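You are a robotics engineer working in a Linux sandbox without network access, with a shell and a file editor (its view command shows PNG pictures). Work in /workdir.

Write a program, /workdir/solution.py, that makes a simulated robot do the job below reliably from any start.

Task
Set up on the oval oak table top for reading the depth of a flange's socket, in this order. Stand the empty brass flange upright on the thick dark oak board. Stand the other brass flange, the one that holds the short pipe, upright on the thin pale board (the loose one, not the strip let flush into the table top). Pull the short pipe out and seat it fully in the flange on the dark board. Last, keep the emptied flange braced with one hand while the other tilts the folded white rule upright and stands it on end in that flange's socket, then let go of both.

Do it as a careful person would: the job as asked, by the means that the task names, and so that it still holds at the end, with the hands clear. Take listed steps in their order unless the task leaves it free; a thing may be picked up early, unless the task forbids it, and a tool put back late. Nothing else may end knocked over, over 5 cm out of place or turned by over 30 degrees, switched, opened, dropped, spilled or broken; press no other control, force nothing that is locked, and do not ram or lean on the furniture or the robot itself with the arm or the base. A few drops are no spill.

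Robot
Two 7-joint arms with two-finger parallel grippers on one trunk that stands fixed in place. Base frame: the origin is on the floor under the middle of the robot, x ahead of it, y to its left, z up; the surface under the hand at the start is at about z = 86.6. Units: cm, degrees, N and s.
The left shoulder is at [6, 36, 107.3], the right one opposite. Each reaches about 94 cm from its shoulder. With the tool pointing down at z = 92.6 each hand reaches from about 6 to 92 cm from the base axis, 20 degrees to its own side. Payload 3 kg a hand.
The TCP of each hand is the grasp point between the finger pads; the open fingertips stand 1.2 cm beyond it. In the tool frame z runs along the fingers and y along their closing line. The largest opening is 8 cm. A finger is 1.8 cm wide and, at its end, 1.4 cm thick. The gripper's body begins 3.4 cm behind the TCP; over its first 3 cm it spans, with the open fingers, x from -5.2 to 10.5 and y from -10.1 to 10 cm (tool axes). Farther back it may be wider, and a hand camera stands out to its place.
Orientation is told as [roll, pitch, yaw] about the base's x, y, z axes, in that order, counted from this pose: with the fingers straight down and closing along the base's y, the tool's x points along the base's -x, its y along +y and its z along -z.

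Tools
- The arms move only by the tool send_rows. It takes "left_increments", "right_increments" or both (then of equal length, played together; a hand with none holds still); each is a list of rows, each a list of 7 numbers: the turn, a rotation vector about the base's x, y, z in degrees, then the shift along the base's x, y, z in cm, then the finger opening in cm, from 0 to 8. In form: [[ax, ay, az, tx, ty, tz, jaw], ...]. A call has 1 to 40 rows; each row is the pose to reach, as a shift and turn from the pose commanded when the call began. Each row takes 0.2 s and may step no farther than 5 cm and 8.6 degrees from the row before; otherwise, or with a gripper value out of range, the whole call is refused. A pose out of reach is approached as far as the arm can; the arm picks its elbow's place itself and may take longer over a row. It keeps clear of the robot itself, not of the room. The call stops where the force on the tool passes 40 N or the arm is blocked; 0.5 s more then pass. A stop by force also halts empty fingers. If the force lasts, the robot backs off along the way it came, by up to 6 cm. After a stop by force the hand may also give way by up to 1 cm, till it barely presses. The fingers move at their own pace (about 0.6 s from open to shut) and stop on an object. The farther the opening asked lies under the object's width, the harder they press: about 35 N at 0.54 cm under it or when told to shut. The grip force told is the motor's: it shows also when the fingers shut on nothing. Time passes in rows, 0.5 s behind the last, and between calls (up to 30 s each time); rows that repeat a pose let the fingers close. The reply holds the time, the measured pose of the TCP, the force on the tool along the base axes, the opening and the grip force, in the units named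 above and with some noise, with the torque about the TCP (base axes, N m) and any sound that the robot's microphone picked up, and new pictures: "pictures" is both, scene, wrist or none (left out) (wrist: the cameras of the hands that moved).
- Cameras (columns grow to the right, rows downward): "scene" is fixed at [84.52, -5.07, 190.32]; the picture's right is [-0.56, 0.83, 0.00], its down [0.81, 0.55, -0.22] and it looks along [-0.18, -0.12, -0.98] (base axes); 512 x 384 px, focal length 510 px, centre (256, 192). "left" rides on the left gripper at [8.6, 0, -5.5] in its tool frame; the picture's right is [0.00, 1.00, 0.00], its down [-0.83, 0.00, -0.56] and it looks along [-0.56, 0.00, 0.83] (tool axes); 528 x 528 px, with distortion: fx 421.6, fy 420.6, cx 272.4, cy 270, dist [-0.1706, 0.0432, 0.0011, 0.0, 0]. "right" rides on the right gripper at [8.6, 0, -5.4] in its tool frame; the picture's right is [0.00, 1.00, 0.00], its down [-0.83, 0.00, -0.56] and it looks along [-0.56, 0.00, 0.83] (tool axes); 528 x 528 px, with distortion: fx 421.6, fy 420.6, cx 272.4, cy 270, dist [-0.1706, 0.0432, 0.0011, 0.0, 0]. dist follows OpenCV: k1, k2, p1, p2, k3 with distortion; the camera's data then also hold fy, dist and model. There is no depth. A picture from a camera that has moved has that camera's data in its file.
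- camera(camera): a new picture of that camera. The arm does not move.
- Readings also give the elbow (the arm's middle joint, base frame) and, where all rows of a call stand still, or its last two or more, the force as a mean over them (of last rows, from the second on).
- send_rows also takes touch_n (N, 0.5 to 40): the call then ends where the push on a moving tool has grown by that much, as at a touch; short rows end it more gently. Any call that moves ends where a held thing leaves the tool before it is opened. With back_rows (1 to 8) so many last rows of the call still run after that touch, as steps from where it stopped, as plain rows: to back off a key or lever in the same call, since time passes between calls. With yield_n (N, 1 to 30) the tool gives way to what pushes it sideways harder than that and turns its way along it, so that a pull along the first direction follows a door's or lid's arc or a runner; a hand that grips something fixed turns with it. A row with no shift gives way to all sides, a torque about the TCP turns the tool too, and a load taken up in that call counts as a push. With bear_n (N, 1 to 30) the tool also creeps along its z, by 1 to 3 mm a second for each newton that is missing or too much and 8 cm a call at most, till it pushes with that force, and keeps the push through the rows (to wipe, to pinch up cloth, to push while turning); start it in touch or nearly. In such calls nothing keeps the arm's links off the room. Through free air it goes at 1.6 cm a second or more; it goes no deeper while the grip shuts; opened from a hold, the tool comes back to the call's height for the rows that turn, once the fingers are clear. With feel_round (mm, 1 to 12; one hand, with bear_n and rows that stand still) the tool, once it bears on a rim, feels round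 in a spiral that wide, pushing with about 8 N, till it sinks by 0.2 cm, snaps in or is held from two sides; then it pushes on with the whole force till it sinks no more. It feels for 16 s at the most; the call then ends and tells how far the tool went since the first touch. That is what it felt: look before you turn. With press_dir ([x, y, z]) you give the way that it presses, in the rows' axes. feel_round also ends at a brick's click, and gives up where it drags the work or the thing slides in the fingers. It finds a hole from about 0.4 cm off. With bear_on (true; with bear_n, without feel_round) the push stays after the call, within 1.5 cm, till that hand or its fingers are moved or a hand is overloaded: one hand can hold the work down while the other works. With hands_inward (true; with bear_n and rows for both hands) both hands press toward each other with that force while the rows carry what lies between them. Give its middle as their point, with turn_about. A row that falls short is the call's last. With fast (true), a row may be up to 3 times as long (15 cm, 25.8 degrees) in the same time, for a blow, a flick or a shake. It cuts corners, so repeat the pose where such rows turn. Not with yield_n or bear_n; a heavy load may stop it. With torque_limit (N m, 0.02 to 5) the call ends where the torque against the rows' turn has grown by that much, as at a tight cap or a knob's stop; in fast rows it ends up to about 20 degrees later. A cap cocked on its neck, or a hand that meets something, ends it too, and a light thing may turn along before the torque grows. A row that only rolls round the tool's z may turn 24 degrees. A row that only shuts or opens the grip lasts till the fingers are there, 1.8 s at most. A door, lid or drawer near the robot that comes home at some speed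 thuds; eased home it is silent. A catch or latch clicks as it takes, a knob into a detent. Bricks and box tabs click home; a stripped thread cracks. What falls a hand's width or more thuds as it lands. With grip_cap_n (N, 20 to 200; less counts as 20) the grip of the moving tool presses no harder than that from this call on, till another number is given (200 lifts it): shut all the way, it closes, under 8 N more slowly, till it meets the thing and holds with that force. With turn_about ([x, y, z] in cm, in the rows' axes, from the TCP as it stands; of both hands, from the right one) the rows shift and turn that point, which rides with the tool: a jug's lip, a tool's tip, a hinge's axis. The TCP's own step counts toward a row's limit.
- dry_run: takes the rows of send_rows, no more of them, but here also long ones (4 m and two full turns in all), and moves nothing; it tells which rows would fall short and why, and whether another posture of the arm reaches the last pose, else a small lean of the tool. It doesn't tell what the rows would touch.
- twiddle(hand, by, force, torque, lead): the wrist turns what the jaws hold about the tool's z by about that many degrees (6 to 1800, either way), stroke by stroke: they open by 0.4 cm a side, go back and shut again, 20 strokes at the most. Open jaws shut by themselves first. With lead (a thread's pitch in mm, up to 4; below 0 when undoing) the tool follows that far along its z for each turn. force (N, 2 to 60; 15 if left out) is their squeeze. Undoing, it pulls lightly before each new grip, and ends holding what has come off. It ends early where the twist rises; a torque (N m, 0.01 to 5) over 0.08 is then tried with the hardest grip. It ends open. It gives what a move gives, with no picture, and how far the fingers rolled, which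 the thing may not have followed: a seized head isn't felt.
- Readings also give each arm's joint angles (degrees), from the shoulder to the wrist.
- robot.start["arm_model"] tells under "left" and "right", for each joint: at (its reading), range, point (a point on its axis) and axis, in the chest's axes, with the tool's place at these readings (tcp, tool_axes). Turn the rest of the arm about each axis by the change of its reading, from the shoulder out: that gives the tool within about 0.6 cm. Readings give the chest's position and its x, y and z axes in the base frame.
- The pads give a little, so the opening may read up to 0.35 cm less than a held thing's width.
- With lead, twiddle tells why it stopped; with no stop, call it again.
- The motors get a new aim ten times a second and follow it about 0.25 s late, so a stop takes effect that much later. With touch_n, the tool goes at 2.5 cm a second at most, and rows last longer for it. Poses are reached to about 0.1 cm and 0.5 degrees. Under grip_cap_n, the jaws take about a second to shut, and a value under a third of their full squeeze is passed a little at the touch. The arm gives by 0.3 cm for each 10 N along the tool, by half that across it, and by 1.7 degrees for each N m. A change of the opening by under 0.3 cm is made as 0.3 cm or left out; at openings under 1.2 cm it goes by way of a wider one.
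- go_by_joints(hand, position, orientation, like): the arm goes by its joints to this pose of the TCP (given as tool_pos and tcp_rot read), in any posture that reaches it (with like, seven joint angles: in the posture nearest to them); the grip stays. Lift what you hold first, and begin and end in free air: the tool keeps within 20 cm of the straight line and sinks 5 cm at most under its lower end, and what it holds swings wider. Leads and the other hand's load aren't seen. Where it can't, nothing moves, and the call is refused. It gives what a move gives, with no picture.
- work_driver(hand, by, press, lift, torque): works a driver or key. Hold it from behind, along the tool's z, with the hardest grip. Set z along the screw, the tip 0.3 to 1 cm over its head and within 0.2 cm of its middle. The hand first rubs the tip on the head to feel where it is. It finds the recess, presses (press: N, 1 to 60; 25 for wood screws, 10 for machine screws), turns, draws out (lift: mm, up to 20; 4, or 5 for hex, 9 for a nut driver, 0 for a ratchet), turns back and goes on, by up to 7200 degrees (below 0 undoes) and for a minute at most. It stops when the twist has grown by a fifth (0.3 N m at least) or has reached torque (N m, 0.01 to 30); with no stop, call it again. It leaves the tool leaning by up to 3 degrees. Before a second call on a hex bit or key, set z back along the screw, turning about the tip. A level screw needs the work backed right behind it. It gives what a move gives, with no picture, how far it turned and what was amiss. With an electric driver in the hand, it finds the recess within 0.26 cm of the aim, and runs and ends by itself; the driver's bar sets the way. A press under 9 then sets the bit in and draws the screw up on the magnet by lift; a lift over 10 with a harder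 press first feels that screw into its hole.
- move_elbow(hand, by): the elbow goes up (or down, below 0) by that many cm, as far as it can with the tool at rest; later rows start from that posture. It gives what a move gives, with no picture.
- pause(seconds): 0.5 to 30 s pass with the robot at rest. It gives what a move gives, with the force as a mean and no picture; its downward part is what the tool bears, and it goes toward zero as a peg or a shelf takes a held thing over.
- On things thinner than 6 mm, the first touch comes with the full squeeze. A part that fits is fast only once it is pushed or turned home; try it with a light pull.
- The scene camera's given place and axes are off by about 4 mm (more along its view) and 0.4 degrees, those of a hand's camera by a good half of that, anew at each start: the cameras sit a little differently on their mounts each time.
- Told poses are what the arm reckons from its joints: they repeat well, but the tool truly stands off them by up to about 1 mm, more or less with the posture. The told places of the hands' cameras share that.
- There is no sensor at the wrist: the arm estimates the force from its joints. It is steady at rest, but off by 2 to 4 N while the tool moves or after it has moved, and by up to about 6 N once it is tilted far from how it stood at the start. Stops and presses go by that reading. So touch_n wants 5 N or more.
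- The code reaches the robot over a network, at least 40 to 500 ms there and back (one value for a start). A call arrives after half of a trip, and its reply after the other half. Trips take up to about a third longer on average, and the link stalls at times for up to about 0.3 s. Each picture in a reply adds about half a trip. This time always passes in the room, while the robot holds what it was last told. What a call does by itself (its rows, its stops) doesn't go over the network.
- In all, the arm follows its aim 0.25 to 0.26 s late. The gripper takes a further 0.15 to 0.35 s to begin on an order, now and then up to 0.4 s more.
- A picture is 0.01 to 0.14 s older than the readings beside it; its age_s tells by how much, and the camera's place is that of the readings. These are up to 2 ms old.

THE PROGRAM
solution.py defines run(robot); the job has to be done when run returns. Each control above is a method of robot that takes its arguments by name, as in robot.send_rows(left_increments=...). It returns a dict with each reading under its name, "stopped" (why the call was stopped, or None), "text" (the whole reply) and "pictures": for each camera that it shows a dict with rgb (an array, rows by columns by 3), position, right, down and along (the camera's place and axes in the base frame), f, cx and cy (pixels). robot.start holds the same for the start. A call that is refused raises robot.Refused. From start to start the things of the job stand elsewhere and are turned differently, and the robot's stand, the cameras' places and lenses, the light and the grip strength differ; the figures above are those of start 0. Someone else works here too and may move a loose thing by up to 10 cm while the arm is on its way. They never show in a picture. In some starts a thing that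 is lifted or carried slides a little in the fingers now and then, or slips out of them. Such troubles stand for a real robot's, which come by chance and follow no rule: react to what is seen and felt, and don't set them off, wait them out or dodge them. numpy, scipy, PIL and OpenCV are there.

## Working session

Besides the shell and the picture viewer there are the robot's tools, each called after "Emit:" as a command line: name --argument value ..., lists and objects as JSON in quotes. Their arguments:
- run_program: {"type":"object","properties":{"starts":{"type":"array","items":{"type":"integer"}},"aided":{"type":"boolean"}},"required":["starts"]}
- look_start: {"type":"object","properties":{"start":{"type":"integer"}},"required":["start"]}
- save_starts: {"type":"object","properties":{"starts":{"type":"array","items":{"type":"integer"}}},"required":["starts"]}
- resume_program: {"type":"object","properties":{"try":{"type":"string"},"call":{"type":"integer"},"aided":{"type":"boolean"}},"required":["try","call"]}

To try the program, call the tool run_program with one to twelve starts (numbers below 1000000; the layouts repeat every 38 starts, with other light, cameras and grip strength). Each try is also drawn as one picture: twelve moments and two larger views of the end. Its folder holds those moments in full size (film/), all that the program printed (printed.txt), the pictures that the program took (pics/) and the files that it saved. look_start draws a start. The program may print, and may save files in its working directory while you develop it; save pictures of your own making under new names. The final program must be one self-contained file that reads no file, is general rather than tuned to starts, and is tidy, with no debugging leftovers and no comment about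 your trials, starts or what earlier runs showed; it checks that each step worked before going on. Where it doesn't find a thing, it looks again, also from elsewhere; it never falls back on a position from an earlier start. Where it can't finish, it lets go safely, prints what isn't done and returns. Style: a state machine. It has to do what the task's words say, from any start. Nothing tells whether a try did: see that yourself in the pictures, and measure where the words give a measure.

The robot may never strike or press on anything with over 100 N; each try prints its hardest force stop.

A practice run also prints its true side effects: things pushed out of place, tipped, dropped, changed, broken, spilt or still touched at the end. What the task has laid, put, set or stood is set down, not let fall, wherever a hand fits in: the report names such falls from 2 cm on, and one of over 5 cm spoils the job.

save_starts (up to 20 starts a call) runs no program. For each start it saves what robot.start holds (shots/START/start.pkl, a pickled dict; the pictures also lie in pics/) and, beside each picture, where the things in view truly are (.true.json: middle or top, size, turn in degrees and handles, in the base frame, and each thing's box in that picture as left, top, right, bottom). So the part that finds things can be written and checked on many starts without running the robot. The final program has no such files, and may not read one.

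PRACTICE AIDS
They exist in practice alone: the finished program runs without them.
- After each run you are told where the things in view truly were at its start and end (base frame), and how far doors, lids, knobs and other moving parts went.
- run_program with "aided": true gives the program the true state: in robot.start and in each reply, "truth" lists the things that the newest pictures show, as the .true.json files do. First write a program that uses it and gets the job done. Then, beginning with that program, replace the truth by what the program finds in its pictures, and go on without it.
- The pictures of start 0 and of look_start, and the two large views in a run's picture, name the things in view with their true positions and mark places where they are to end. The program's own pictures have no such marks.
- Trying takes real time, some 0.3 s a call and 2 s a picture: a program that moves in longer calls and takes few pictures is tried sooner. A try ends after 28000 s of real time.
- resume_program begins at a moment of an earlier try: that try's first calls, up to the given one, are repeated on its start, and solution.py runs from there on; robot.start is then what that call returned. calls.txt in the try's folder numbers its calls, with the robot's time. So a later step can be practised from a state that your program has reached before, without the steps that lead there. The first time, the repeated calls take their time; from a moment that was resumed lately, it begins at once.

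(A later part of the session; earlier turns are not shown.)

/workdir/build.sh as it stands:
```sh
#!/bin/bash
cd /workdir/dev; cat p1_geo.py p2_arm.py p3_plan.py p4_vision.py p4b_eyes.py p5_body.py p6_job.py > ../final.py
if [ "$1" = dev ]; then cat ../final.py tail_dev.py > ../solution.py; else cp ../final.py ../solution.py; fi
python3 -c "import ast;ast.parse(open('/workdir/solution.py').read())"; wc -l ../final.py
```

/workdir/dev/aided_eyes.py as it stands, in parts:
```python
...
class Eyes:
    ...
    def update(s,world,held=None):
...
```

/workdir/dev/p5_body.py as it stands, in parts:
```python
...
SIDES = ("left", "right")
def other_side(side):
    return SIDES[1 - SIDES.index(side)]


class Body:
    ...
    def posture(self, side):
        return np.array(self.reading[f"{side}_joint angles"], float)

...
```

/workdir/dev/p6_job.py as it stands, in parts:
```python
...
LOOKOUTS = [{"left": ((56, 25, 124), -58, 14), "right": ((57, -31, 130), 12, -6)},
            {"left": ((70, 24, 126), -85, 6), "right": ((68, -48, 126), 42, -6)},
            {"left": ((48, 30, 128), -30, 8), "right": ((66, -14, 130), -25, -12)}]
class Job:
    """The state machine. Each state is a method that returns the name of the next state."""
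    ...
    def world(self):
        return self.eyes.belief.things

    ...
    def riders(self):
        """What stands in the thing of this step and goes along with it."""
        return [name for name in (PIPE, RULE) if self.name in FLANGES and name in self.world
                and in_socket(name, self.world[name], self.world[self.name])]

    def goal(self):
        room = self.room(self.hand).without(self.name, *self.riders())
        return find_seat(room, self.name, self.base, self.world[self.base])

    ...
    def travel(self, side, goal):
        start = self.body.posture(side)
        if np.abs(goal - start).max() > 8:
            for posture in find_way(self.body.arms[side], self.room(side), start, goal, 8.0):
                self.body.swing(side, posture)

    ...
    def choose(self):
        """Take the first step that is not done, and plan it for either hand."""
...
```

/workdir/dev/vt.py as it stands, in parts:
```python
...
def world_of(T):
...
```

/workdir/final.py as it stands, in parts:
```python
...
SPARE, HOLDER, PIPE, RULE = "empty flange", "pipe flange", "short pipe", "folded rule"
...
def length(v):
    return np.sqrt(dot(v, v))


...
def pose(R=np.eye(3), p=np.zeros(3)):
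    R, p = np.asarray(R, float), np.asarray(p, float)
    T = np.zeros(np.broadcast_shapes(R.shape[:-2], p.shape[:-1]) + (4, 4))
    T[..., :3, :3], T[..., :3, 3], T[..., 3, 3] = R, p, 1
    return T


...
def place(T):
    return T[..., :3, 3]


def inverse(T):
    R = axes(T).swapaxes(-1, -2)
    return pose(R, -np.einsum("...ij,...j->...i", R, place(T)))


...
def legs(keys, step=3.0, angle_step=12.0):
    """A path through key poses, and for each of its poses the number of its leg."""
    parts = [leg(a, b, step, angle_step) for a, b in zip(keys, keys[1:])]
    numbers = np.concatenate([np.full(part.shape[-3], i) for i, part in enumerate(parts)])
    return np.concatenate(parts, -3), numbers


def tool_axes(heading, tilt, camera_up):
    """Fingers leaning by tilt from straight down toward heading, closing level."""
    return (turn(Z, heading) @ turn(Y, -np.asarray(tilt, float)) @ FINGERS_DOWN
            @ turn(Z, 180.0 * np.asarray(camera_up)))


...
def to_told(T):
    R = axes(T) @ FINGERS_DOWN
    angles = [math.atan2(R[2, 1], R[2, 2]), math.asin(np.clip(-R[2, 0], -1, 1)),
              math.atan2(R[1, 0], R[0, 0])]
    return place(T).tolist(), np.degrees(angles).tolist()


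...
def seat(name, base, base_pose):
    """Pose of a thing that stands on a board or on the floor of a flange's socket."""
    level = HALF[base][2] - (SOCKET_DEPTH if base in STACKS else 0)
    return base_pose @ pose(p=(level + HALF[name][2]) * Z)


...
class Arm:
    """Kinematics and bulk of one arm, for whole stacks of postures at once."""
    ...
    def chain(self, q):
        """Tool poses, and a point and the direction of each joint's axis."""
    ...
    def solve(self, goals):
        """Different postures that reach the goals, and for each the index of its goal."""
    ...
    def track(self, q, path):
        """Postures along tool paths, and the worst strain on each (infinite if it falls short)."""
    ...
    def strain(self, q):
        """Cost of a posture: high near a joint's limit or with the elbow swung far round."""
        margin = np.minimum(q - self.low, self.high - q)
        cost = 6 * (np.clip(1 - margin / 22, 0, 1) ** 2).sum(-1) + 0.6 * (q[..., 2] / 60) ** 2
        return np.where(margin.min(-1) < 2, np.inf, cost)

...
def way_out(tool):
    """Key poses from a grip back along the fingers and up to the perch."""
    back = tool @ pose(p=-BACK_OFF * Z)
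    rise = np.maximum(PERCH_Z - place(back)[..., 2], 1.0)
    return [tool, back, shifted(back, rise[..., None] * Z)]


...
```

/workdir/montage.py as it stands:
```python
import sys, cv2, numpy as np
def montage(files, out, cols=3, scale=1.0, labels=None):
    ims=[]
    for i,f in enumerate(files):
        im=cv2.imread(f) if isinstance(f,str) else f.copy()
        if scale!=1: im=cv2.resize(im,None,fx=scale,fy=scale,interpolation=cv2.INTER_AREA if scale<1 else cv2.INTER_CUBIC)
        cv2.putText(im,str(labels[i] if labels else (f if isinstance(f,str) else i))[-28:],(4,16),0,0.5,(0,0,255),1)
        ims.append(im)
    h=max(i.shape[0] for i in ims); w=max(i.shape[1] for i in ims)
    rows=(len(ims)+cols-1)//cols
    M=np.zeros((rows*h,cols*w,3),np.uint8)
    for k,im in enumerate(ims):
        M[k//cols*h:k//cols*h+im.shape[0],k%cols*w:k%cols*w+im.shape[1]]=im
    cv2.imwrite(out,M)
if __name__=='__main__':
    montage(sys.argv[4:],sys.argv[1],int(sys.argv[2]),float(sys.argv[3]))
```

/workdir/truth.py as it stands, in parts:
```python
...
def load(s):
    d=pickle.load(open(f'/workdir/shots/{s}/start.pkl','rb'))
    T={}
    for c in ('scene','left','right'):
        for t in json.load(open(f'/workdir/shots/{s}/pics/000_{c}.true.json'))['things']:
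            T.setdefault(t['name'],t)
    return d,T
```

```bash
cd /workdir && cat dev/p5_body.py dev/p6_job.py
```

```text
# ---------------------------------------------------------------- moving the arms

SIDES = ("left", "right")


def other_side(side):
    return SIDES[1 - SIDES.index(side)]


class Body:
    """The robot's latest readings, and its moves in terms of poses."""

    def __init__(self, robot):
        self.robot = robot
        self.reading = robot.start
        self.arms = {side: Arm(side, robot.start) for side in SIDES}
        self.jaw = dict.fromkeys(SIDES, 8.0)

    def tool(self, side):
        return from_told(self.reading[f"{side}_tool_pos"], self.reading[f"{side}_tcp_rot"])

    def posture(self, side):
        return np.array(self.reading[f"{side}_joint angles"], float)

    def width(self, side):
        return self.reading[f"{side}_width"]

    def balls(self, side):
        return self.arms[side].balls(self.posture(side), self.width(side))

    def holds(self, side, width=None):
        """Whether the fingers press on something, of this width if one is given."""
        fits = self.width(side) > 0.5 if width is None else abs(self.width(side) - width) < 0.45
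        return fits and self.reading[f"{side}_grasp_force"] > 8

    def call(self, control, **arguments):
        """Use a control of the robot; returns why it stopped early, if it did."""
        try:
            self.reading = getattr(self.robot, control)(**arguments)
        except self.robot.Refused as refusal:
            raise Trouble(f"{control} was refused: {refusal}") from refusal
        return self.reading["stopped"]

    def follow(self, side, keys, step=3.0, angle_step=7.0, **options):
        """Move the tool straight through key poses; returns why it stopped early, if it did."""
        keys = [self.tool(side)] + list(keys)
        path = np.concatenate([leg(a, b, step, angle_step, eased=True) for a, b in zip(keys, keys[1:])])
        while len(path):
            spin, shift = difference(self.tool(side), path[:40])
            count = min([len(spin), *np.flatnonzero(length(spin) > 150)])
            rows = np.c_[spin, shift, np.full(len(spin), self.jaw[side])][:count]
            stopped = self.call("send_rows", **{f"{side}_increments": rows.tolist()}, **options)
            if stopped:
                return stopped
            path = path[count:]
        return None

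    def go(self, side, keys, **options):
        """Like follow, for moves that have to arrive."""
        stopped = self.follow(side, keys, **options)
        if stopped:
            raise Trouble(f"the {side} hand {stopped}")
        spin, shift = difference(self.tool(side), keys[-1])
        if length(shift) > 0.8 or length(spin) > 3:
            raise Trouble(f"the {side} hand fell short by {length(shift):.1f} cm")

    def stand_still(self, sides, rows, **options):
        increments = {f"{side}_increments": [[0.0] * 6 + [self.jaw[side]]] * rows for side in sides}
        return self.call("send_rows", **increments, **options)

    def set_jaw(self, side, jaw):
        self.jaw[side] = jaw
        self.stand_still([side], 2)

    def swing(self, side, goal):
        """Go to a posture by the joints, in pieces that stay close to the straight joint path."""
        start = self.posture(side)
        span = np.abs(goal - start) / [35, 35, 50, 45, 80, 60, 130]
        pieces = math.ceil(span.max() - 0.02)
        for k in range(1, pieces + 1):
            q = start + (goal - start) * k / pieces
            position, orientation = to_told(self.arms[side].chain(q)[0])
            stopped = self.call("go_by_joints", hand=side, position=position,
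                                orientation=orientation, like=q.tolist())
            if stopped:
                raise Trouble(f"the {side} arm {stopped}")

    def views(self, sides):
        """New pictures from the scene camera and from these hands."""
        self.stand_still(sides, 1, pictures="both")
        balls = [np.concatenate(part) for part in zip(*map(self.balls, SIDES))]
        return [View(camera, picture, balls) for camera, picture in self.reading["pictures"].items()]


# ---------------------------------------------------------------- the job

TRIES_PER_STEP = 7
TRIES_TO_SEAT = 4
MOVED = 1.2           # a thing that is this far from where it was calls for a new plan

# From where the hands overlook the table: place, heading and tilt of the fingers.
# They wait at the first pair, and use the others to look for what is missing.
LOOKOUTS = [{"left": ((56, 25, 124), -58, 14), "right": ((57, -31, 130), 12, -6)},
            {"left": ((70, 24, 126), -85, 6), "right": ((68, -48, 126), 42, -6)},
            {"left": ((48, 30, 128), -30, 8), "right": ((66, -14, 130), -25, -12)}]


class Job:
    """The state machine. Each state is a method that returns the name of the next state."""

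    def __init__(self, robot):
        self.body = Body(robot)
        self.eyes = Eyes()
        self.lookouts = [{side: self.posture_for(side, *spot[side]) for side in SIDES} for spot in LOOKOUTS]
        self.tries = dict.fromkeys(STEPS, 0)
        self.inland = None        # a place well inside the table's edge
        self.zero_end = None      # direction in which the rule's scale begins
        self.name = self.base = self.grips = self.plan = self.brace_plan = None
        self.hand = "right"       # the hand that does the step
        self.planned = {}         # where things were when the plan was made
        self.load = {}            # what the hand carries: poses in the tool frame
        self.trail = []           # poses that the carried thing has passed
        self.setbacks = 0         # since the thing was picked up

    def run(self):
        state = "survey"
        while state != "end":
            try:
                state = getattr(self, state)()
            except Trouble as trouble:
                print(f"{state}: {trouble}")
                self.setbacks += 1
                state = "report" if self.setbacks > 9 else "recover"

    # ---- seeing

    @property
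    def world(self):
        return self.eyes.belief.things

    def look(self, *sides):
        self.eyes.look(self.body.views(sides))

    def look_at_load(self, *sides):
        views = self.body.views(sides)
        self.check_grip()
        tool = self.body.tool(self.hand)
        self.eyes.look(views, self.load_poses(), tool)
        self.load = {name: inverse(tool) @ self.world[name] for name in self.load}

    def changes(self):
        """Things that are lost or no longer where the plan has them."""
        return [name for name, T in self.planned.items() if name not in self.load
                and (name not in self.world or displacement(name, T, self.world[name]) > MOVED)]

    def is_done(self, name, base):
        if not {name, base} <= set(self.world) - self.eyes.unsettled:
            return False
        goal = seat(name, base, self.world[base])
        T = likest(name, self.world[name], goal)
        x, y, z = np.abs(apply(inverse(goal), foot_of(name, T)[None])[0] + HALF[name][2] * Z)
        if base in FLANGES:
            return math.hypot(x, y) < 1.5 and z < 0.5 and tilt_of(T) < 8
        return x < HALF[base][0] - 4.5 and y < HALF[base][1] - 3.2 and z < 0.5 and tilt_of(T) < 3

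    # ---- planning

    def posture_for(self, side, position, heading, tilt):
        arm = self.body.arms[side]
        q, _ = arm.solve(pose(tool_axes(heading, tilt, 0), position)[None])
        return q[np.argmin(arm.strain(q))]

    def room(self, side, other_posture=None):
        """What one arm has to avoid, with the other one where it is or in a given posture."""
        other = other_side(side)
        balls = (self.body.balls(other) if other_posture is None
                 else self.body.arms[other].balls(other_posture, 8.0))
        return Room(self.world.items(), balls)

    def riders(self):
        """What stands in the thing of this step and goes along with it."""
        return [name for name in (PIPE, RULE) if self.name in FLANGES and name in self.world
                and in_socket(name, self.world[name], self.world[self.name])]

    def goal(self):
        room = self.room(self.hand).without(self.name, *self.riders())
        return find_seat(room, self.name, self.base, self.world[self.base])

    def routes(self, room, T, lift):
        yaws = np.arange(-270, 271, 30.0) if tilt_of(T) > 45 else np.arange(-75, 76, 15.0)
        rise = HEADROOM + SOCKET_DEPTH * (self.base in FLANGES)
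        return find_routes(room, self.name, T, self.goal(), rise, lift, yaws, self.inland)

    def plan_carry(self, room):
        """The best way to take the step's thing and bring it to its place, or None."""
        T, arm = self.world[self.name], self.body.arms[self.hand]
        rest = room.without(self.name, *self.riders())
        ends = [T] if self.name in FLANGES else [end for end in (T, T @ UPSIDE_DOWN) if end[2, 2] > -0.5]
        plans = []
        for end in ends:
            socketed = self.name not in FLANGES and any(in_socket(self.name, T, self.world[f]) for f in FLANGES)
            lift = (SOCKET_DEPTH + HEADROOM) * end[:3, 2] if socketed else HEADROOM * Z
            reaches = find_reaches(arm, rest.plus(self.name, T), self.name, end, self.grips)
            plan = reaches and find_carry(arm, rest, reaches, self.routes(rest, end, lift), self.grips.width)
            if plan:
                zero_up = self.name == RULE and end[:3, 2] @ self.zero_end > 0.5
                plans.append((plan.cost + 6 * zero_up, plan))
        return min(plans, key=lambda pair: pair[0])[1] if plans else None

    def plan_braces(self):
        """Ways for the other hand to hold the flange, from different sides, the best first."""
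        side = other_side(self.hand)
        arm, room = self.body.arms[side], self.room(side, self.lookouts[0][self.hand])
        reaches = find_reaches(arm, room, self.base, self.world[self.base], brace_grips())
        headings = np.array([unit((reach.thing @ reach.grip)[:3, 2] * [1, 1, 0]) for reach in reaches])
        chosen = []
        for i in np.argsort([reach.cost - 2 * arm.mirror * way[1] for reach, way in zip(reaches, headings)]):
            if all(headings[i] @ headings[k] < 0.9 for k in chosen):
                chosen.append(i)
        return [reaches[i] for i in chosen[:4]]

    def plan_from_here(self):
        """A new route for what the hand already carries."""
        T, arm = self.load_poses()[self.name], self.body.arms[self.hand]
        if self.base not in self.world:
            return None
        rest, posture = self.room(self.hand).without(*self.load), self.body.posture(self.hand)
        reach = Reach(T, inverse(self.load[self.name]), posture, posture, 0.0)
        return find_carry(arm, rest, [reach], self.routes(rest, T, 0.1 * Z), self.grips.width)

    # ---- moving

    def travel(self, side, goal):
        start = self.body.posture(side)
        if np.abs(goal - start).max() > 8:
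            for posture in find_way(self.body.arms[side], self.room(side), start, goal, 8.0):
                self.body.swing(side, posture)

    def come_near(self, side, reach, jaw):
        """Bring the open hand to where it sees the thing along its fingers."""
        self.travel(side, reach.perch)
        self.body.jaw[side] = jaw
        self.body.go(side, [way_out(reach.thing @ reach.grip)[1]])
        self.look(side)

    def take_hold(self, side, name, reach, width):
        """Reach in, make sure that the thing is still there, and close the fingers on it."""
        def aim():
            if name in self.changes():
                raise Trouble(f"the {name} is not where it was")
            return likest(name, self.world[name], reach.thing) @ reach.grip

        tool = aim()
        self.body.go(side, [way_out(tool)[1], tool], step=0.6, touch_n=12)
        self.look(side)
        if length(place(aim()) - place(self.body.tool(side))) > 0.25:
            self.body.go(side, [aim()], step=0.4, touch_n=12)
        self.body.set_jaw(side, 0.0)
        if not self.body.holds(side, width):
            raise Trouble(f"the {side} fingers closed to {self.body.width(side):.1f} cm")

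    def let_go(self, side, jaw):
        self.body.set_jaw(side, jaw)
        self.body.follow(side, [way_out(self.body.tool(side))[1]], step=1.5)

    def rise(self, side):
        tool = self.body.tool(side)
        if place(tool)[2] < PERCH_Z - 1:
            self.body.follow(side, [shifted(tool, (PERCH_Z - place(tool)[2]) * Z)])

    def load_poses(self):
        tool = self.body.tool(self.hand)
        return {name: tool @ T for name, T in self.load.items()}

    def check_grip(self):
        if not self.body.holds(self.hand, self.grips.width):
            raise Trouble(f"the {self.name} has slipped")

    def move_load(self, keys, **options):
        self.body.go(self.hand, [key @ inverse(self.load[self.name]) for key in keys], **options)
        self.check_grip()

    def sink(self, depth):
        """Lower the hand till it touches, by this much at most; returns whether it touched."""
        goal = shifted(self.body.tool(self.hand), -depth * Z)
        return bool(self.body.follow(self.hand, [goal], step=0.4, touch_n=7))

    def height_over(self, T):
        return place(self.load_poses()[self.name])[2] - place(T)[2]

    def lower_to(self, T, socket):
        """Lower the load till it stands at T, feeling for a socket if it meets the rim."""
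        touched = self.sink(self.height_over(T) + 1.0)
        self.check_grip()
        if socket and touched and self.height_over(T) > 1.5:
            self.body.stand_still([self.hand], 2, bear_n=9, feel_round=5, press_dir=[0, 0, -1])
            self.check_grip()
            if self.height_over(T) < SOCKET_DEPTH - 0.6:
                touched = self.sink(max(self.height_over(T), 0) + 1.0)
        return touched

    def drop_load(self):
        self.eyes.left_hand(self.load_poses())
        self.load, self.trail = {}, []

    # ---- states

    def survey(self):
        """Find all things, with the arms out of the way."""
        for lookout in self.lookouts:
            for side in SIDES:
                self.travel(side, lookout[side])
            self.look(*SIDES)
            if set(HALF) <= set(self.world) - self.eyes.unsettled:
                break
        else:
            return "finish"
        if self.inland is None:
            self.inland = (place(self.world[SPARE]) + place(self.world[HOLDER])) / 2
        if self.zero_end is None or RULE in self.eyes.handled:
            self.zero_end = self.eyes.zero_end() * self.world[RULE][:3, 2]
        return "choose"

    def choose(self):
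        """Take the first step that is not done, and plan it for either hand."""
        open_steps = [step for step in STEPS if not self.is_done(*step)]
        if not open_steps or self.tries[open_steps[0]] >= TRIES_PER_STEP:
            return "finish"
        self.name, self.base = open_steps[0]
        self.tries[open_steps[0]] += 1
        self.planned, self.setbacks = dict(self.world), 0
        if self.name == RULE:
            self.grips = rule_grips(flat=abs(self.world[RULE][2, 1]) > 0.7)
        else:
            self.grips = pipe_grips() if self.name == PIPE else flange_grips(bool(self.riders()))
        for self.hand in ("right", "left"):
            helper = other_side(self.hand)
            for self.brace_plan in self.plan_braces() if self.name == RULE else [None]:
                posture = self.brace_plan.posture if self.brace_plan else self.lookouts[0][helper]
                self.plan = self.plan_carry(self.room(self.hand, posture))
                if self.plan and self.brace_plan:
                    return "brace"
                if self.plan:
                    self.travel(helper, posture)
                    return "approach"
        raise Trouble(f"no way found to move the {self.name}")

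    def brace(self):
        helper = other_side(self.hand)
        self.travel(self.hand, self.lookouts[0][self.hand])
        self.come_near(helper, self.brace_plan, 8.0)
        self.take_hold(helper, self.base, self.brace_plan, 2 * HUB_RADIUS)
        return "approach"

    def approach(self):
        self.come_near(self.hand, self.plan.reach, self.grips.jaw)
        if self.changes():
            raise Trouble(f"the {self.changes()[0]} is not where it was")
        return "grasp"

    def grasp(self):
        self.take_hold(self.hand, self.name, self.plan.reach, self.grips.width)
        tool, T = self.body.tool(self.hand), likest(self.name, self.world[self.name], self.plan.reach.thing)
        centring = -(place(T) - place(tool)) @ tool[:3, 1] * tool[:3, 1]
        poses = {self.name: T, **{name: self.world[name] for name in self.riders()}}
        self.load = {name: inverse(tool) @ shifted(T, centring) for name, T in poses.items()}
        self.trail = [shifted(T, centring)]
        return "lift"

    def lift(self):
        keys, grip = self.plan.keys, self.load[self.name]
        self.trail.append(shifted(self.trail[0], place(keys[1]) - place(keys[0])))
        self.move_load(self.trail[-1:], step=1.0)
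        self.look_at_load(self.hand)
        if length(place(inverse(self.load[self.name])) - place(inverse(grip))) > 1.6 and self.name != RULE:
            return "put_back"
        return "reroute" if self.changes() else "carry"

    def reroute(self):
        self.setbacks += 1
        self.plan, self.planned = self.plan_from_here(), dict(self.world)
        return "carry" if self.plan and self.setbacks < 6 else "put_back"

    def carry(self):
        if self.brace_plan and not self.body.holds(other_side(self.hand), 2 * HUB_RADIUS):
            raise Trouble(f"the {self.base} is not braced")
        self.trail += list(self.plan.keys[2:-1])
        self.move_load(self.plan.keys[2:-1], step=2.0, angle_step=5.0)
        self.look_at_load(*SIDES)
        return "reroute" if self.changes() else "set_down"

    def set_down(self):
        """Line the load up over its place, and lower it by touch."""
        socket = self.base in FLANGES
        for _ in range(TRIES_TO_SEAT):
            for clearance in (SOCKET_DEPTH + 1.0, SOCKET_DEPTH + 0.6) if socket else (HEADROOM,):
                goal = pose(upright(self.load_poses()[self.name]), self.goal())
                self.move_load([shifted(goal, clearance * Z)], step=1.0)
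                if clearance > SOCKET_DEPTH + 0.8:
                    self.look_at_load(*SIDES if self.brace_plan else [self.hand])
                if self.changes():
                    return "reroute"
            touched = self.lower_to(goal, socket)
            if not touched or abs(self.height_over(goal)) > 0.6:
                self.look_at_load(*SIDES)
            if touched and self.height_over(goal) < 0.9:
                return "release"
            self.move_load([shifted(self.load_poses()[self.name], max(clearance + 0.5 - self.height_over(goal), 1) * Z)],
                           step=1.0)
            self.look_at_load(*SIDES)
            if self.changes():
                return "reroute"
        return "put_back"

    def put_back(self):
        """Take the load back along the way it came, to grasp it anew."""
        here = place(self.load_poses()[self.name])
        passed = 2 + np.argmin([length(place(key) - here) for key in self.trail[1:]])
        self.move_load(self.trail[1:passed][::-1], step=2.0, angle_step=5.0)
        self.lower_to(self.trail[0], socket=self.height_over(self.trail[0]) > SOCKET_DEPTH)
        return "release"

    def release(self):
        self.drop_load()
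        self.let_go(self.hand, self.grips.jaw)
        self.look(self.hand)
        self.rise(self.hand)
        helper = other_side(self.hand)
        if self.brace_plan:
            self.let_go(helper, 8.0)
            self.rise(helper)
        all_seen = set(HALF) <= set(self.world) - self.eyes.unsettled
        return "choose" if all_seen and not self.brace_plan else "survey"

    def recover(self):
        """Go on with what is still held well; otherwise free both hands without dropping anything."""
        self.body.call("pause", seconds=1.5)
        if self.load and self.body.holds(self.hand, self.grips.width) and self.setbacks < 8:
            self.look_at_load(*SIDES)
            return "put_back" if self.setbacks > 2 or len(self.trail) < 3 else "reroute"
        for side in (self.hand, other_side(self.hand)):
            if self.body.holds(side):
                if side == self.hand and self.load:
                    self.sink(place(self.body.tool(side))[2] - TABLE_Z - 1.4)
                self.body.set_jaw(side, min(8.0, self.body.width(side) + 1.6))
            if side == self.hand:
                self.drop_load()
            tool = self.body.tool(side)
            if place(tool)[2] < PERCH_Z - 1:
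                self.body.follow(side, way_out(shifted(tool, 1.5 * Z))[:2], step=1.0)
                self.rise(side)
            self.body.set_jaw(side, 8.0)
        self.brace_plan = None
        return "survey"

    def finish(self):
        for side in SIDES:
            self.travel(side, self.lookouts[0][side])
        return "report"

    def report(self):
        open_steps = [step for step in STEPS if not self.is_done(*step)]
        for name, base in open_steps:
            print(f"Not done: the {name} is not seen standing {'in' if base in FLANGES else 'on'} the {base}.")
        if not open_steps:
            print("All four steps are done.")
        return "end"


def run(robot):
    Job(robot).run()
```

```bash
cd /workdir && cat dev/tail_dev.py; echo ------; cat dev/vt.py; echo ------; cat dev/t5.py; echo -----; cat truth.py
```

```text
# ---- development harness
import pickle, time, resource
NAMES={SPARE:'spare flange',HOLDER:'pipe flange',PIPE:'short pipe',DARK:'dark oak sample',PALE:'thin test board',RULE:'folding rule'}
def run(robot):
    job=Job(robot); body=job.body; f=open('trace.txt','w'); log=[]; S={'state':None,'T':{},'prev':{},'t':time.process_time()}
    def P(*a): print(*a,file=f); f.flush()
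    for st in 'survey choose brace approach grasp lift reroute carry set_down put_back release recover finish'.split():
        def wrap(st=st,old=getattr(job,st)):
            S['state']=st; P('==',st,job.name,job.hand,'cpu %.0f'%time.process_time())
            try: return old()
            except Trouble as e: P('!! TROUBLE',e); raise
        setattr(job,st,wrap)
    oldcall=body.call
    def call(control,**a):
        st=oldcall(control,**a); r=body.reading; h=a.get('hand') or (job.hand if job.hand+'_increments' in a or control=='pause' else other_side(job.hand))
        S['T']={t['name']:t for t in r.get('truth',[])}
        P('  t%.1f'%r['time'],control,h,len(a.get(h+'_increments',[])),{k:v for k,v in a.items() if k in('touch_n','feel_round')} or '',r[h+'_tool_pos'],'F',r[h+'_wrist_force'],'w',r[h+'_width'],r[h+'_grasp_force'],st[:150] if st else '',r.get('sound',''))
        if 'feel_round' in a: P(r['text'][:600])
        for n,tn in NAMES.items():
            if tn in S['T']:
                t=S['T'][tn]; c=np.array(t['centre'],float)
                if n in S['prev'] and (length(c-S['prev'][n][0])>0.15 or t['tilt']!=S['prev'][n][1]):
                    P('       truth',n,t['centre'],t['yaw'],t['tilt'],t['foot_top_z'],'in hand',apply(inverse(body.tool(job.hand)),c[None])[0].round(1))
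                S['prev'][n]=(c,t['tilt'])
        return st
    body.call=call
    oldlook=job.eyes.look; oldfit=job.eyes.find_again
    def again(name):
        t=time.process_time(); oldfit(name); P('       again',name,'found' if name in job.world else 'LOST','unsettled' if name in job.eyes.unsettled else '','%.1fs'%(time.process_time()-t))
    job.eyes.find_again=again
    def look(views,held=None,tool=None):
        e=job.eyes
        rec=dict(pics={c:dict(p,rgb=cv2.imencode('.png',p['rgb'])[1]) for c,p in body.reading['pictures'].items()},balls=views[0].balls,held=held,tool=tool,truth=S['T'],state=S['state'],name=job.name,
                 before=(dict(e.belief.things),dict(e.belief.mounts),e.belief.covariance.copy(),set(e.handled),set(e.unsettled)))
        oldlook(views,held,tool); rec['after']=dict(job.world); log.append(rec); pickle.dump(rec,open('look%02d.pkl'%(len(log)-1),'wb'))
        s=''
        for n,T in job.world.items():
            fit=fit_outlines([n],e.belief,views); s+=' | %s %d/%d'%(n.split()[n in(PIPE,RULE)][:5],fit.matched,fit.edges)
            if NAMES[n] in S['T']:
                t=S['T'][NAMES[n]]; d=place(T)-t['centre']-[0,0,0.04]; s+=' e%.2f'%length(d)+(' ***' if length(d)>0.5 else '')
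                if n==job.name: s+=' (%.2f %.2f %.2f tilt %.1f/%d)'%(*d,tilt_of(T),t['tilt'])
        P('     look',len(log)-1,[v.camera[0] for v in views],s)
    job.eyes.look=look
    job.run()
    print('cpu %.0f s, %.0f MB, %d looks'%(time.process_time(),resource.getrusage(0).ru_maxrss/1e3,len(log)))
------
import sys,time,pickle
sys.path.insert(0,'/workdir')
for f in ('p1_geo','p2_arm','p3_plan','p4_vision','p4b_eyes'): exec(open(f'/workdir/dev/{f}.py').read())
import truth as TR
from montage import montage
np.set_printoptions(precision=2,suppress=True,linewidth=200)
NAMES={SPARE:'spare flange',HOLDER:'pipe flange',PIPE:'short pipe',DARK:'dark oak sample',PALE:'thin test board',RULE:'folding rule'}
def world_of(T):
    W={}
    for n,tn in NAMES.items():
        if tn not in T: continue
        t=T[tn]; c=np.array(t['centre'],float)
        if n==RULE:
            if t['foot_top_z'][1]-t['foot_top_z'][0]>20: R=np.eye(3)
            else: R=turn(Z,float(t['yaw']))@turn(Y,90.)@turn(Z,90.*(t['tilt']>45))
        elif n in STACKS: R=np.eye(3); c[2]=t['foot_top_z'][0]+HALF[n][2]
        else: R=turn(Z,t['yaw']+90.*(n==DARK))
        W[n]=pose(R,c)
    return W
def balls_of(arms,r):
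    b=[arms[s].balls(np.array(r[s+'_joint angles'],float),r[s+'_width']) for s in('left','right')]
    return tuple(np.concatenate(x) for x in zip(*b))
def draw(view,rgb,W,scale=2):
    im=cv2.resize(cv2.cvtColor(rgb,cv2.COLOR_RGB2BGR),None,fx=scale,fy=scale,interpolation=cv2.INTER_CUBIC)
    for n,T in W.items():
        p,a,sh=OUTLINES[n].seen_from(view.eye,T,0); rays=p-view.eye
        sh&=view.free_range(unit(rays),W.items(),0.22)>length(rays)-0.4
        px,ins=view.project(p)
        for q in px[sh&ins]: cv2.circle(im,tuple(np.round(((q+.5)*scale-.5)*16).astype(int).tolist()),20,(255,0,0) if n!=PIPE else (0,0,255),-1,cv2.LINE_AA,4)
    return im
def fresh():
    sp=np.concatenate([LOOSE]*6+[MOUNTING[c] for c in CAMERAS])
    return Belief({}, {c:np.eye(4) for c in CAMERAS}, np.diag(sp**2))
def rect(view,rgb,name,T,W,step=0.02,reach=25):
    """profiles per stretch as colour strips"""
    points,across,shown=OUTLINES[name].seen_from(view.eye,T,0); rays=points-view.eye
    shown&=view.free_range(unit(rays),W.items(),0.22)>length(rays)-0.4
    o=OUTLINES[name]; sg=np.sign(dot(across,(o.a+o.b)@axes(T).T))
    off=step*np.arange(-reach,reach+1)
    px,ins=view.project(points[:,:,None]+off[:,None]*(across*sg[...,None])[:,:,None]); shown&=ins.all(-1)
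    im=cv2.remap(cv2.cvtColor(rgb,cv2.COLOR_RGB2BGR),px.reshape(-1,len(off),2).astype(np.float32),None,cv2.INTER_LINEAR)
    im[~shown.ravel()]=0
    im=cv2.resize(im,None,fx=3,fy=4,interpolation=cv2.INTER_NEAREST); im[::3,reach*3+1]=(255,0,0)
    return im
------
exec(open('/workdir/dev/vt.py').read())
import resource
for s in map(int,sys.argv[1:]):
    d,T=TR.load(s); W=world_of(T); arms={k:Arm(k,d) for k in('left','right')}
    views=[View(cam,pic,balls_of(arms,d)) for cam,pic in d['pictures'].items()]
    e=Eyes(); t=time.time(); e.look(views); out=''
    for n in W:
        if n not in e.belief.things: out+=' | %s MISSING'%n; continue
        f=fit_outlines([n],e.belief,views); er=displacement(n,W[n],e.belief.things[n])
        out+=' | %s %d/%d e%.2f%s'%(n[:7],f.matched,f.edges,er,' ***' if er>0.8 else '')
    z=e.zero_end()*e.belief.things[RULE][:3,2]@W[RULE][:3,2] if RULE in e.belief.things else 9
    print(s,'%.1fs'%(time.time()-t),out,'zero %.0f'%z,flush=True)
print(resource.getrusage(0).ru_maxrss/1e3)
-----
import json,pickle,glob
def load(s):
    d=pickle.load(open(f'/workdir/shots/{s}/start.pkl','rb'))
    T={}
    for c in ('scene','left','right'):
        for t in json.load(open(f'/workdir/shots/{s}/pics/000_{c}.true.json'))['things']:
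            T.setdefault(t['name'],t)
    return d,T
```

```bash
cd /workdir && ./build.sh dev
```

```text
1663 ../final.py
```

Emit:
run_program --starts '[2,3]' --aided true

```text
start 2: the program crashed; ended at 0 s after 0 calls; force stops 0; side effects: none; picture: runs/008_start2/film.png
truly, at the start (base frame, cm): spare flange middle [72.8, -19.1, 93.6], turned -135.0 degrees; dark oak sample middle [84.3, -33.4, 92.3], turned -19.0 degrees; pipe flange middle [84.0, -3.5, 93.6], turned -105.0 degrees; thin test board middle [60.8, -8.5, 91.0], turned -45.0 degrees; short pipe middle [84.0, -3.5, 97.1], turned -125.0 degrees; spare flange socket top [72.8, -19.1, 91.2], turned -147.0 degrees; folding rule middle [57.2, -20.9, 92.1], turned 131.0 degrees; flange socket top [84.0, -3.5, 91.3], turned -135.0 degrees; wireless charger middle [71.7, 8.4, 88.5], turned -143.0 degrees; foam mounting pad middle [71.6, 8.5, 87.2], turned -143.0 degrees
truly, at the end (base frame, cm): spare flange middle [72.8, -19.1, 93.6], turned -135.0 degrees; dark oak sample middle [84.3, -33.4, 92.3], turned -19.0 degrees; pipe flange middle [84.0, -3.5, 93.6], turned -105.0 degrees; thin test board middle [60.8, -8.5, 91.0], turned -45.0 degrees; short pipe middle [84.0, -3.5, 97.1], turned -125.0 degrees; spare flange socket top [72.8, -19.1, 91.2], turned -147.0 degrees; folding rule middle [57.2, -20.9, 92.1], turned 131.0 degrees; flange socket top [84.0, -3.5, 91.3], turned -135.0 degrees; wireless charger middle [71.7, 8.4, 88.5], turned -143.0 degrees; foam mounting pad middle [71.6, 8.5, 87.2], turned -143.0 degrees
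Traceback (most recent call last):
  File "solution.py", line 1670, in run
    job=Job(robot); body=job.body; f=open('trace.txt','w'); log=[]; S={'state':None,'T':{},'prev':{},'t':time.process_time()}
  File "solution.py", line 1306, in __init__
    self.lookouts = [{side: self.posture_for(side, *spot[side]) for side in SIDES} for spot in LOOKOUTS]
                            ~~~~~~~~~~~~~~~~^^^^^^^^^^^^^^^^^^^
  File "solution.py", line 1363, in posture_for
    return q[np.argmin(arm.strain(q))]
             ~~~~~~~~~^^^^^^^^^^^^^^^
ValueError: attempt to get argmin of an empty sequence

start 3: the program crashed; ended at 0 s after 0 calls; force stops 0; side effects: none; picture: runs/008_start3/film.png
truly, at the start (base frame, cm): spare flange middle [76.4, -22.6, 93.6], turned -135.0 degrees; dark oak sample middle [85.8, -41.5, 92.3], turned -150.0 degrees; pipe flange middle [87.5, -7.0, 93.6], turned -105.0 degrees; thin test board middle [64.3, -12.0, 91.0], turned -45.0 degrees; short pipe middle [87.5, -7.0, 97.1], turned -125.0 degrees; spare flange socket top [76.4, -22.6, 91.2], turned -147.0 degrees; folding rule middle [59.6, -21.1, 92.1], turned 145.0 degrees; flange socket top [87.5, -7.0, 91.3], turned -135.0 degrees
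truly, at the end (base frame, cm): spare flange middle [76.4, -22.6, 93.6], turned -135.0 degrees; dark oak sample middle [85.8, -41.5, 92.3], turned -150.0 degrees; pipe flange middle [87.5, -7.0, 93.6], turned -105.0 degrees; thin test board middle [64.3, -12.0, 91.0], turned -45.0 degrees; short pipe middle [87.5, -7.0, 97.1], turned -125.0 degrees; spare flange socket top [76.4, -22.6, 91.2], turned -147.0 degrees; folding rule middle [59.6, -21.1, 92.1], turned 145.0 degrees; flange socket top [87.5, -7.0, 91.3], turned -135.0 degrees
Traceback (most recent call last):
  File "solution.py", line 1670, in run
    job=Job(robot); body=job.body; f=open('trace.txt','w'); log=[]; S={'state':None,'T':{},'prev':{},'t':time.process_time()}
  File "solution.py", line 1306, in __init__
    self.lookouts = [{side: self.posture_for(side, *spot[side]) for side in SIDES} for spot in LOOKOUTS]
                            ~~~~~~~~~~~~~~~~^^^^^^^^^^^^^^^^^^^
  File "solution.py", line 1363, in posture_for
    return q[np.argmin(arm.strain(q))]
             ~~~~~~~~~^^^^^^^^^^^^^^^
ValueError: attempt to get argmin of an empty sequence
```

```bash
cd /workdir && cat > dev/t6.py <<'EOF'
exec(open('/workdir/dev/vt.py').read())
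for f in ('p5_body','p6_job'): exec(open(f'/workdir/dev/{f}.py').read())
for s in range(0,40,3):
    d,T=TR.load(s); arms={k:Arm(k,d) for k in('left','right')}
    out=''
    for spot in LOOKOUTS:
        for side in SIDES:
            p,h,t=spot[side]
            q,_=arms[side].solve(pose(tool_axes(h,t,0),p)[None])
            out+=' %s %d %.1f'%(side[0],len(q),arms[side].strain(q).min() if len(q) else -1)
    print(s,d['chest position'],out, d['left_tool_pos'],d['right_tool_pos'])
print(arms['left'].low,arms['left'].high)
EOF
export OMP_NUM_THREADS=1 OPENBLAS_NUM_THREADS=1; python3 dev/t6.py
```

```text
0 [-0.0, 0.01, 107.3]  l 6 0.0 r 5 0.0 l 5 0.0 r 6 0.0 l 5 0.0 r 0 -1.0 [63.62, 18.41, 123.17] [55.74, -35.13, 123.5]
3 [-0.01, -0.01, 107.3]  l 6 0.0 r 5 0.0 l 5 0.0 r 6 0.0 l 5 0.0 r 0 -1.0 [46.96, 12.13, 123.53] [46.58, -31.24, 119.43]
6 [0.02, 0.0, 107.29]  l 6 0.0 r 5 0.0 l 5 0.0 r 6 0.0 l 5 0.0 r 0 -1.0 [56.5, 8.87, 119.09] [57.13, -33.84, 117.36]
9 [-0.01, 0.02, 107.29]  l 6 0.0 r 5 0.0 l 5 0.0 r 6 0.0 l 5 0.0 r 0 -1.0 [64.18, 11.7, 119.68] [53.1, -38.35, 116.69]
12 [-0.02, 0.01, 107.29]  l 6 0.0 r 5 0.0 l 5 0.0 r 6 0.0 l 5 0.0 r 0 -1.0 [61.71, 11.72, 122.3] [43.41, -33.91, 120.86]
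15 [-0.02, 0.01, 107.28]  l 6 0.0 r 5 0.0 l 5 0.0 r 6 0.0 l 5 0.0 r 0 -1.0 [54.97, 13.54, 123.97] [44.94, -25.98, 124.02]
18 [0.0, 0.01, 107.31]  l 6 0.0 r 5 0.0 l 5 0.0 r 6 0.0 l 5 0.0 r 0 -1.0 [53.32, 16.13, 116.64] [51.33, -39.24, 120.64]
21 [0.01, -0.02, 107.28]  l 6 0.0 r 5 0.0 l 5 0.0 r 6 0.0 l 5 0.0 r 0 -1.0 [57.3, 14.18, 122.38] [51.04, -28.79, 114.77]
24 [-0.02, -0.0, 107.3]  l 6 0.0 r 5 0.0 l 5 0.0 r 6 0.0 l 5 0.0 r 0 -1.0 [55.58, 6.42, 125.31] [51.06, -37.39, 118.62]
27 [-0.0, 0.01, 107.28]  l 6 0.0 r 5 0.0 l 5 0.0 r 6 0.0 l 5 0.0 r 0 -1.0 [56.94, 4.74, 120.03] [41.5, -34.62, 124.24]
30 [-0.0, -0.01, 107.29]  l 6 0.0 r 5 0.0 l 5 0.0 r 6 0.0 l 5 0.0 r 0 -1.0 [54.61, 10.74, 124.46] [51.6, -37.33, 121.33]
33 [0.01, -0.01, 107.31]  l 6 0.0 r 5 0.0 l 5 0.0 r 6 0.0 l 5 0.0 r 0 -1.0 [50.61, 10.49, 119.6] [49.17, -31.45, 114.54]
36 [0.0, -0.01, 107.3]  l 6 0.0 r 5 0.0 l 5 0.0 r 6 0.0 l 5 0.0 r 0 -1.0 [63.13, 14.76, 117.53] [43.53, -34.99, 121.66]
39 [0.0, 0.0, 107.29]  l 6 0.0 r 5 0.0 l 5 0.0 r 6 0.0 l 5 0.0 r 0 -1.0 [63.57, 17.93, 123.58] [52.64, -31.26, 117.89]
[-164.  -99. -164.   30. -164.  -33. -209.] [164.  99. 164. 174. 164. 179. 119.]
```

```bash
cd /workdir && sed -i 's/"right": ((66, -14, 130), -25, -12)/"right": ((62, -16, 127), -20, -4)/' dev/p6_job.py && export OMP_NUM_THREADS=1 OPENBLAS_NUM_THREADS=1; python3 dev/t6.py | head -2
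cat > dev/t7.py <<'EOF'
"""offline: plan all four steps on true layouts"""
exec(open('/workdir/dev/vt.py').read())
for f in ('p5_body','p6_job'): exec(open(f'/workdir/dev/{f}.py').read())
import resource,copy
class Fake:
    class Refused(Exception): pass
def setq(job,side,q):
    r=job.body.reading; r[side+'_joint angles']=list(q); r[side+'_tool_pos'],r[side+'_tcp_rot']=to_told(job.body.arms[side].chain(np.array(q))[0])
def desc(reach):
    t=reach.thing@reach.grip; z=t[:3,2]
    return 'h%4.0f t%3.0f %s'%(np.degrees(np.arctan2(z[1],z[0])),np.degrees(np.arccos(-z[2])),'U' if t[2,0]>0.05 else 'd')
for s in map(int,sys.argv[1:]):
    d,T=TR.load(s); W=world_of(T); rb=Fake(); rb.start=d
    job=Job(rb); job.eyes.belief.things.update(W); job.body.swing=lambda side,q:setq(job,side,q)
    job.inland=(place(W[SPARE])+place(W[HOLDER]))/2; job.zero_end=-W[RULE][:3,2]
    out=''
    try:
        for side in SIDES: job.travel(side,job.lookouts[0][side])
        for k in range(4):
            t=time.time(); st=job.choose()
            out+=' | %s %s %s c%.1f'%(job.name[:6],job.hand[0],desc(job.plan.reach),job.plan.cost)
            if job.brace_plan:
                out+=' brace %s c%.1f zero%+d'%(desc(job.brace_plan),job.brace_plan.cost,round(job.plan.reach.thing[:3,2]@job.zero_end))
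                job.travel(job.hand,job.lookouts[0][job.hand]); job.travel(other_side(job.hand),job.brace_plan.perch); setq(job,other_side(job.hand),job.brace_plan.posture)
            job.travel(job.hand,job.plan.reach.perch)
            off=length(job.goal()-place(seat(job.name,job.base,job.world[job.base])))
            if off>0.01: out+=' off%.1f'%off
            arm=job.body.arms[job.hand]; keys=list(job.plan.keys@job.plan.reach.grip); path,_=legs(keys+way_out(keys[-1])[1:])
            q,_=arm.track(job.plan.reach.posture[None],path[None]); setq(job,job.hand,q[0,-1])
            M=job.plan.keys[-1]@inverse(job.plan.keys[0])
            for n in [job.name]+job.riders(): job.world[n]=M@job.world[n]
            out+=' %.0fs'%(time.time()-t)
    except Trouble as e: out+=' !!! %s'%e
    print(s,out,flush=True)
print(resource.getrusage(0).ru_maxrss/1e3)
EOF
(python3 dev/t7.py $(seq 0 18) > /tmp/a.txt 2>&1 &  python3 dev/t7.py $(seq 19 37) > /tmp/b.txt 2>&1; wait); cat /tmp/a.txt /tmp/b.txt
```

```text
0 [-0.0, 0.01, 107.3]  l 6 0.0 r 5 0.0 l 5 0.0 r 6 0.0 l 5 0.0 r 5 0.0 [63.62, 18.41, 123.17] [55.74, -35.13, 123.5]
3 [-0.01, -0.01, 107.3]  l 6 0.0 r 5 0.0 l 5 0.0 r 6 0.0 l 5 0.0 r 5 0.0 [46.96, 12.13, 123.53] [46.58, -31.24, 119.43]
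0  | empty  r h   0 t  0 d c1.3 1s | pipe f r h  45 t 64 U c2.0 1s | short  r h  30 t 15 d c3.2 2s | folded r h 148 t 24 U c6.1 brace h-120 t 76 U c1.9 zero-1 5s
1  | empty  r h   0 t  0 d c1.5 1s | pipe f r h   0 t 64 U c2.2 1s | short  r h  45 t 15 d c3.4 2s | folded r h 137 t 14 d c6.0 brace h-120 t 76 U c1.9 zero-1 6s
2  | empty  r h  15 t 15 d c1.9 1s | pipe f r h   0 t 64 U c2.2 1s | short  r h  30 t 15 d c3.3 2s | folded r h -49 t  2 d c11.5 brace h-120 t 76 U c1.9 zero-1 6s
3  | empty  r h   0 t 15 d c2.0 1s | pipe f r h   0 t 64 U c2.2 1s | short  r h   0 t 15 d c3.6 2s | folded r h 145 t 24 d c9.0 brace h-120 t 76 U c1.9 zero+1 3s
4  | empty  r h   0 t 30 d c4.4 1s | pipe f r h  60 t 64 U c3.3 off1.7 1s | short  r h   0 t  0 d c2.7 2s | folded r h 103 t 24 U c7.1 brace h-120 t 76 U c1.4 zero-1 6s
5  | empty  r h   0 t 15 d c2.0 1s | pipe f r h   0 t 64 U c2.3 1s | short  r h   0 t 15 d c3.4 2s | folded r h 152 t 14 d c9.8 brace h-120 t 76 U c1.9 zero-1 4s
6  | empty  r h   0 t  0 d c1.4 1s | pipe f r h   0 t 64 U c2.2 0s | short  r h   0 t  0 d c2.6 1s | folded r h 138 t 14 d c6.3 brace h-120 t 76 U c1.9 zero+1 2s
7  | empty  r h   0 t  0 d c2.1 1s | pipe f r h  45 t 64 U c2.0 0s | short  r h   0 t  0 d c2.9 1s | folded r h-125 t 14 U c8.2 brace h-120 t 76 U c1.9 zero-1 2s
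8  | empty  r h   0 t  0 d c2.6 1s | pipe f r h  45 t 64 U c2.0 0s | short  r h  30 t 15 d c3.4 1s | folded r h -41 t 24 U c5.6 brace h-120 t 76 U c1.9 zero-1 4s
9  | empty  r h   0 t 15 d c1.9 1s | pipe f r h  45 t 64 U c2.1 0s | short  r h  30 t 28 d c3.9 1s | folded r h -36 t 14 U c6.3 brace h-120 t 76 U c1.9 zero-1 5s
10  | empty  r h   0 t 30 d c4.7 1s | pipe f r h  45 t 64 U c2.0 0s | short  r h   0 t 40 d c4.9 2s | folded r h  -4 t 24 U c6.1 brace h-120 t 76 U c1.9 zero-1 4s
11  | empty  r h   0 t  0 d c1.7 1s | pipe f r h  45 t 64 U c2.0 0s | short  r h   0 t  0 d c2.8 1s | folded r h -19 t 24 U c6.0 brace h-120 t 76 U c1.9 zero-1 5s
12  | empty  r h  15 t 15 d c2.0 1s | pipe f r h   0 t 64 U c2.2 1s | short  r h  30 t 15 d c3.4 2s | folded r h 145 t 14 d c6.0 brace h-120 t 76 U c1.9 zero-1 6s
13  | empty  r h   0 t 30 d c2.5 1s | pipe f r h  45 t 64 U c2.0 1s | short  r h   0 t  0 d c2.8 2s | folded r h -95 t 24 U c5.7 brace h-120 t 76 U c1.9 zero-1 6s
14  | empty  r h  15 t 15 d c1.9 1s | pipe f r h  45 t 64 U c2.0 1s | short  r h  15 t 15 d c3.3 2s | folded r h-176 t 24 U c5.4 brace h-120 t 76 U c1.9 zero-1 5s
15  | empty  r h   0 t 15 d c2.0 1s | pipe f r h -15 t 64 U c3.1 0s | short  r h  15 t 15 d c3.4 1s | folded r h -46 t  2 d c8.0 brace h-120 t 76 U c1.9 zero-1 4s
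16  | empty  r h  15 t 15 d c2.0 1s | pipe f r h  45 t 64 U c2.2 0s | short  r h  30 t 28 d c3.9 1s | folded r h 147 t 14 d c5.6 brace h-120 t 76 U c1.9 zero-1 5s
17  | empty  r h  30 t 30 d c2.5 1s | pipe f r h   0 t 64 U c2.9 off0.4 0s | short  r h   0 t 28 d c3.9 1s | folded r h 104 t 14 d c6.7 brace h-120 t 76 U c1.9 zero-1 4s
18  | empty  r h  15 t 15 d c1.8 1s | pipe f r h  45 t 64 U c2.0 0s | short  r h  15 t 15 d c3.2 1s | folded r h   6 t 14 d c6.8 brace h-120 t 76 U c1.9 zero-1 5s
206.456
19  | empty  r h  15 t 15 d c1.9 1s | pipe f r h   0 t 64 U c2.2 1s | short  r h  30 t 15 d c3.3 2s | folded r h 133 t 14 d c6.0 brace h-120 t 76 U c1.9 zero-1 4s
20  | empty  r h  45 t 30 d c2.6 1s | pipe f r h   0 t 64 U c2.2 0s | short  r h   0 t 28 d c4.0 2s | folded r h 109 t 14 d c5.7 brace h-120 t 76 U c1.9 zero-1 4s
21  | empty  r h -30 t 30 d c2.5 1s | pipe f r h  45 t 64 U c2.0 1s | short  r h   0 t  0 d c2.8 2s | folded r h-145 t  2 d c13.1 brace h-120 t 76 U c1.9 zero-1 4s
22  | empty  r h  15 t 15 d c2.0 1s | pipe f r h -15 t 64 U c3.0 1s | short  r h  30 t 28 d c3.9 2s | folded r h -61 t 14 U c7.3 brace h-120 t 76 U c1.9 zero-1 6s
23  | empty  r h  30 t 30 d c2.5 1s | pipe f r h  45 t 64 U c2.0 1s | short  r h   0 t 28 d c3.9 2s | folded r h -23 t 24 U c5.7 brace h-120 t 76 U c1.9 zero-1 6s
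24  | empty  r h   0 t 15 d c2.4 1s | pipe f r h  45 t 64 U c2.2 1s | short  r h   0 t  0 d c2.8 2s | folded r h 153 t 14 d c6.0 brace h-120 t 76 U c1.9 zero-1 5s
25  | empty  r h   0 t 66 U c7.8 1s | pipe f r h  45 t 64 U c2.2 0s | short  r h  45 t 52 d c5.2 1s | folded r h -34 t 24 U c5.5 brace h-120 t 76 U c1.9 zero-1 4s
26  | empty  r h   0 t 15 d c1.9 1s | pipe f r h  45 t 64 U c2.3 0s | short  r h  30 t 15 d c3.3 1s | folded r h  45 t 14 d c6.6 brace h-120 t 76 U c1.9 zero-1 4s
27  | empty  r h   0 t 15 d c1.9 1s | pipe f r h  45 t 64 U c2.0 1s | short  r h  30 t 28 d c3.8 2s | folded r h  -5 t 14 d c6.5 brace h-120 t 76 U c1.9 zero-1 4s
28  | empty  r h   0 t 30 d c2.9 1s | pipe f r h  45 t 64 U c2.0 0s | short  r h   0 t 40 d c4.4 1s | folded r h -12 t 24 U c6.3 brace h-120 t 76 U c1.9 zero-1 4s
29  | empty  r h -30 t 15 d c2.0 1s | pipe f r h   0 t 64 U c2.2 1s | short  r h   0 t  0 d c2.8 2s | folded r h 139 t 14 d c5.8 brace h-120 t 76 U c1.9 zero-1 4s
30  | empty  r h   0 t 30 d c2.5 1s | pipe f r h -15 t 64 U c2.4 0s | short  r h  30 t 40 d c4.4 1s | folded r h -64 t 14 U c6.9 brace h-120 t 76 U c1.9 zero-1 5s
31  | empty  r h  30 t 15 d c2.0 1s | pipe f r h   0 t 64 U c2.2 0s | short  r h  30 t 15 d c3.3 1s | folded r h -56 t 24 U c5.5 brace h-120 t 76 U c1.9 zero-1 5s
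32  | empty  r h   0 t 30 d c2.9 1s | pipe f r h  45 t 64 U c2.0 0s | short  r h   0 t 40 d c4.5 2s | folded r h 150 t 14 d c6.0 brace h-120 t 76 U c1.9 zero-1 5s
33  | empty  r h   0 t  0 d c1.6 1s | pipe f r h -15 t 64 U c3.1 1s | short  r h   0 t  0 d c2.8 2s | folded r h -46 t  2 d c11.7 brace h -15 t 76 U c3.2 zero+1 6s
34  | empty  r h   0 t  0 d c1.5 1s | pipe f r h   0 t 64 U c2.2 1s | short  r h   0 t  0 d c2.7 1s | folded r h 128 t 14 d c6.3 brace h-120 t 76 U c1.9 zero-1 4s
35  | empty  r h   0 t  0 d c1.3 1s | pipe f r h  45 t 64 U c2.3 0s | short  r h  45 t 15 d c3.4 2s | folded r h  45 t 14 d c6.7 brace h-120 t 76 U c1.9 zero-1 4s
36  | empty  r h -30 t 15 d c2.1 1s | pipe f r h  45 t 64 U c2.3 0s | short  r h  15 t 15 d c3.4 1s | folded r h  45 t 14 d c6.7 brace h-105 t 76 U c2.8 zero-1 3s
37  | empty  r h -30 t 15 d c1.8 1s | pipe f r h  45 t 64 U c2.3 0s | short  r h   0 t  0 d c2.7 1s | folded r h  45 t 14 d c7.6 brace h-120 t 76 U c1.9 zero-1 3s
206.244
```

```bash
cd /workdir && ./build.sh dev
```

```text
1663 ../final.py
```

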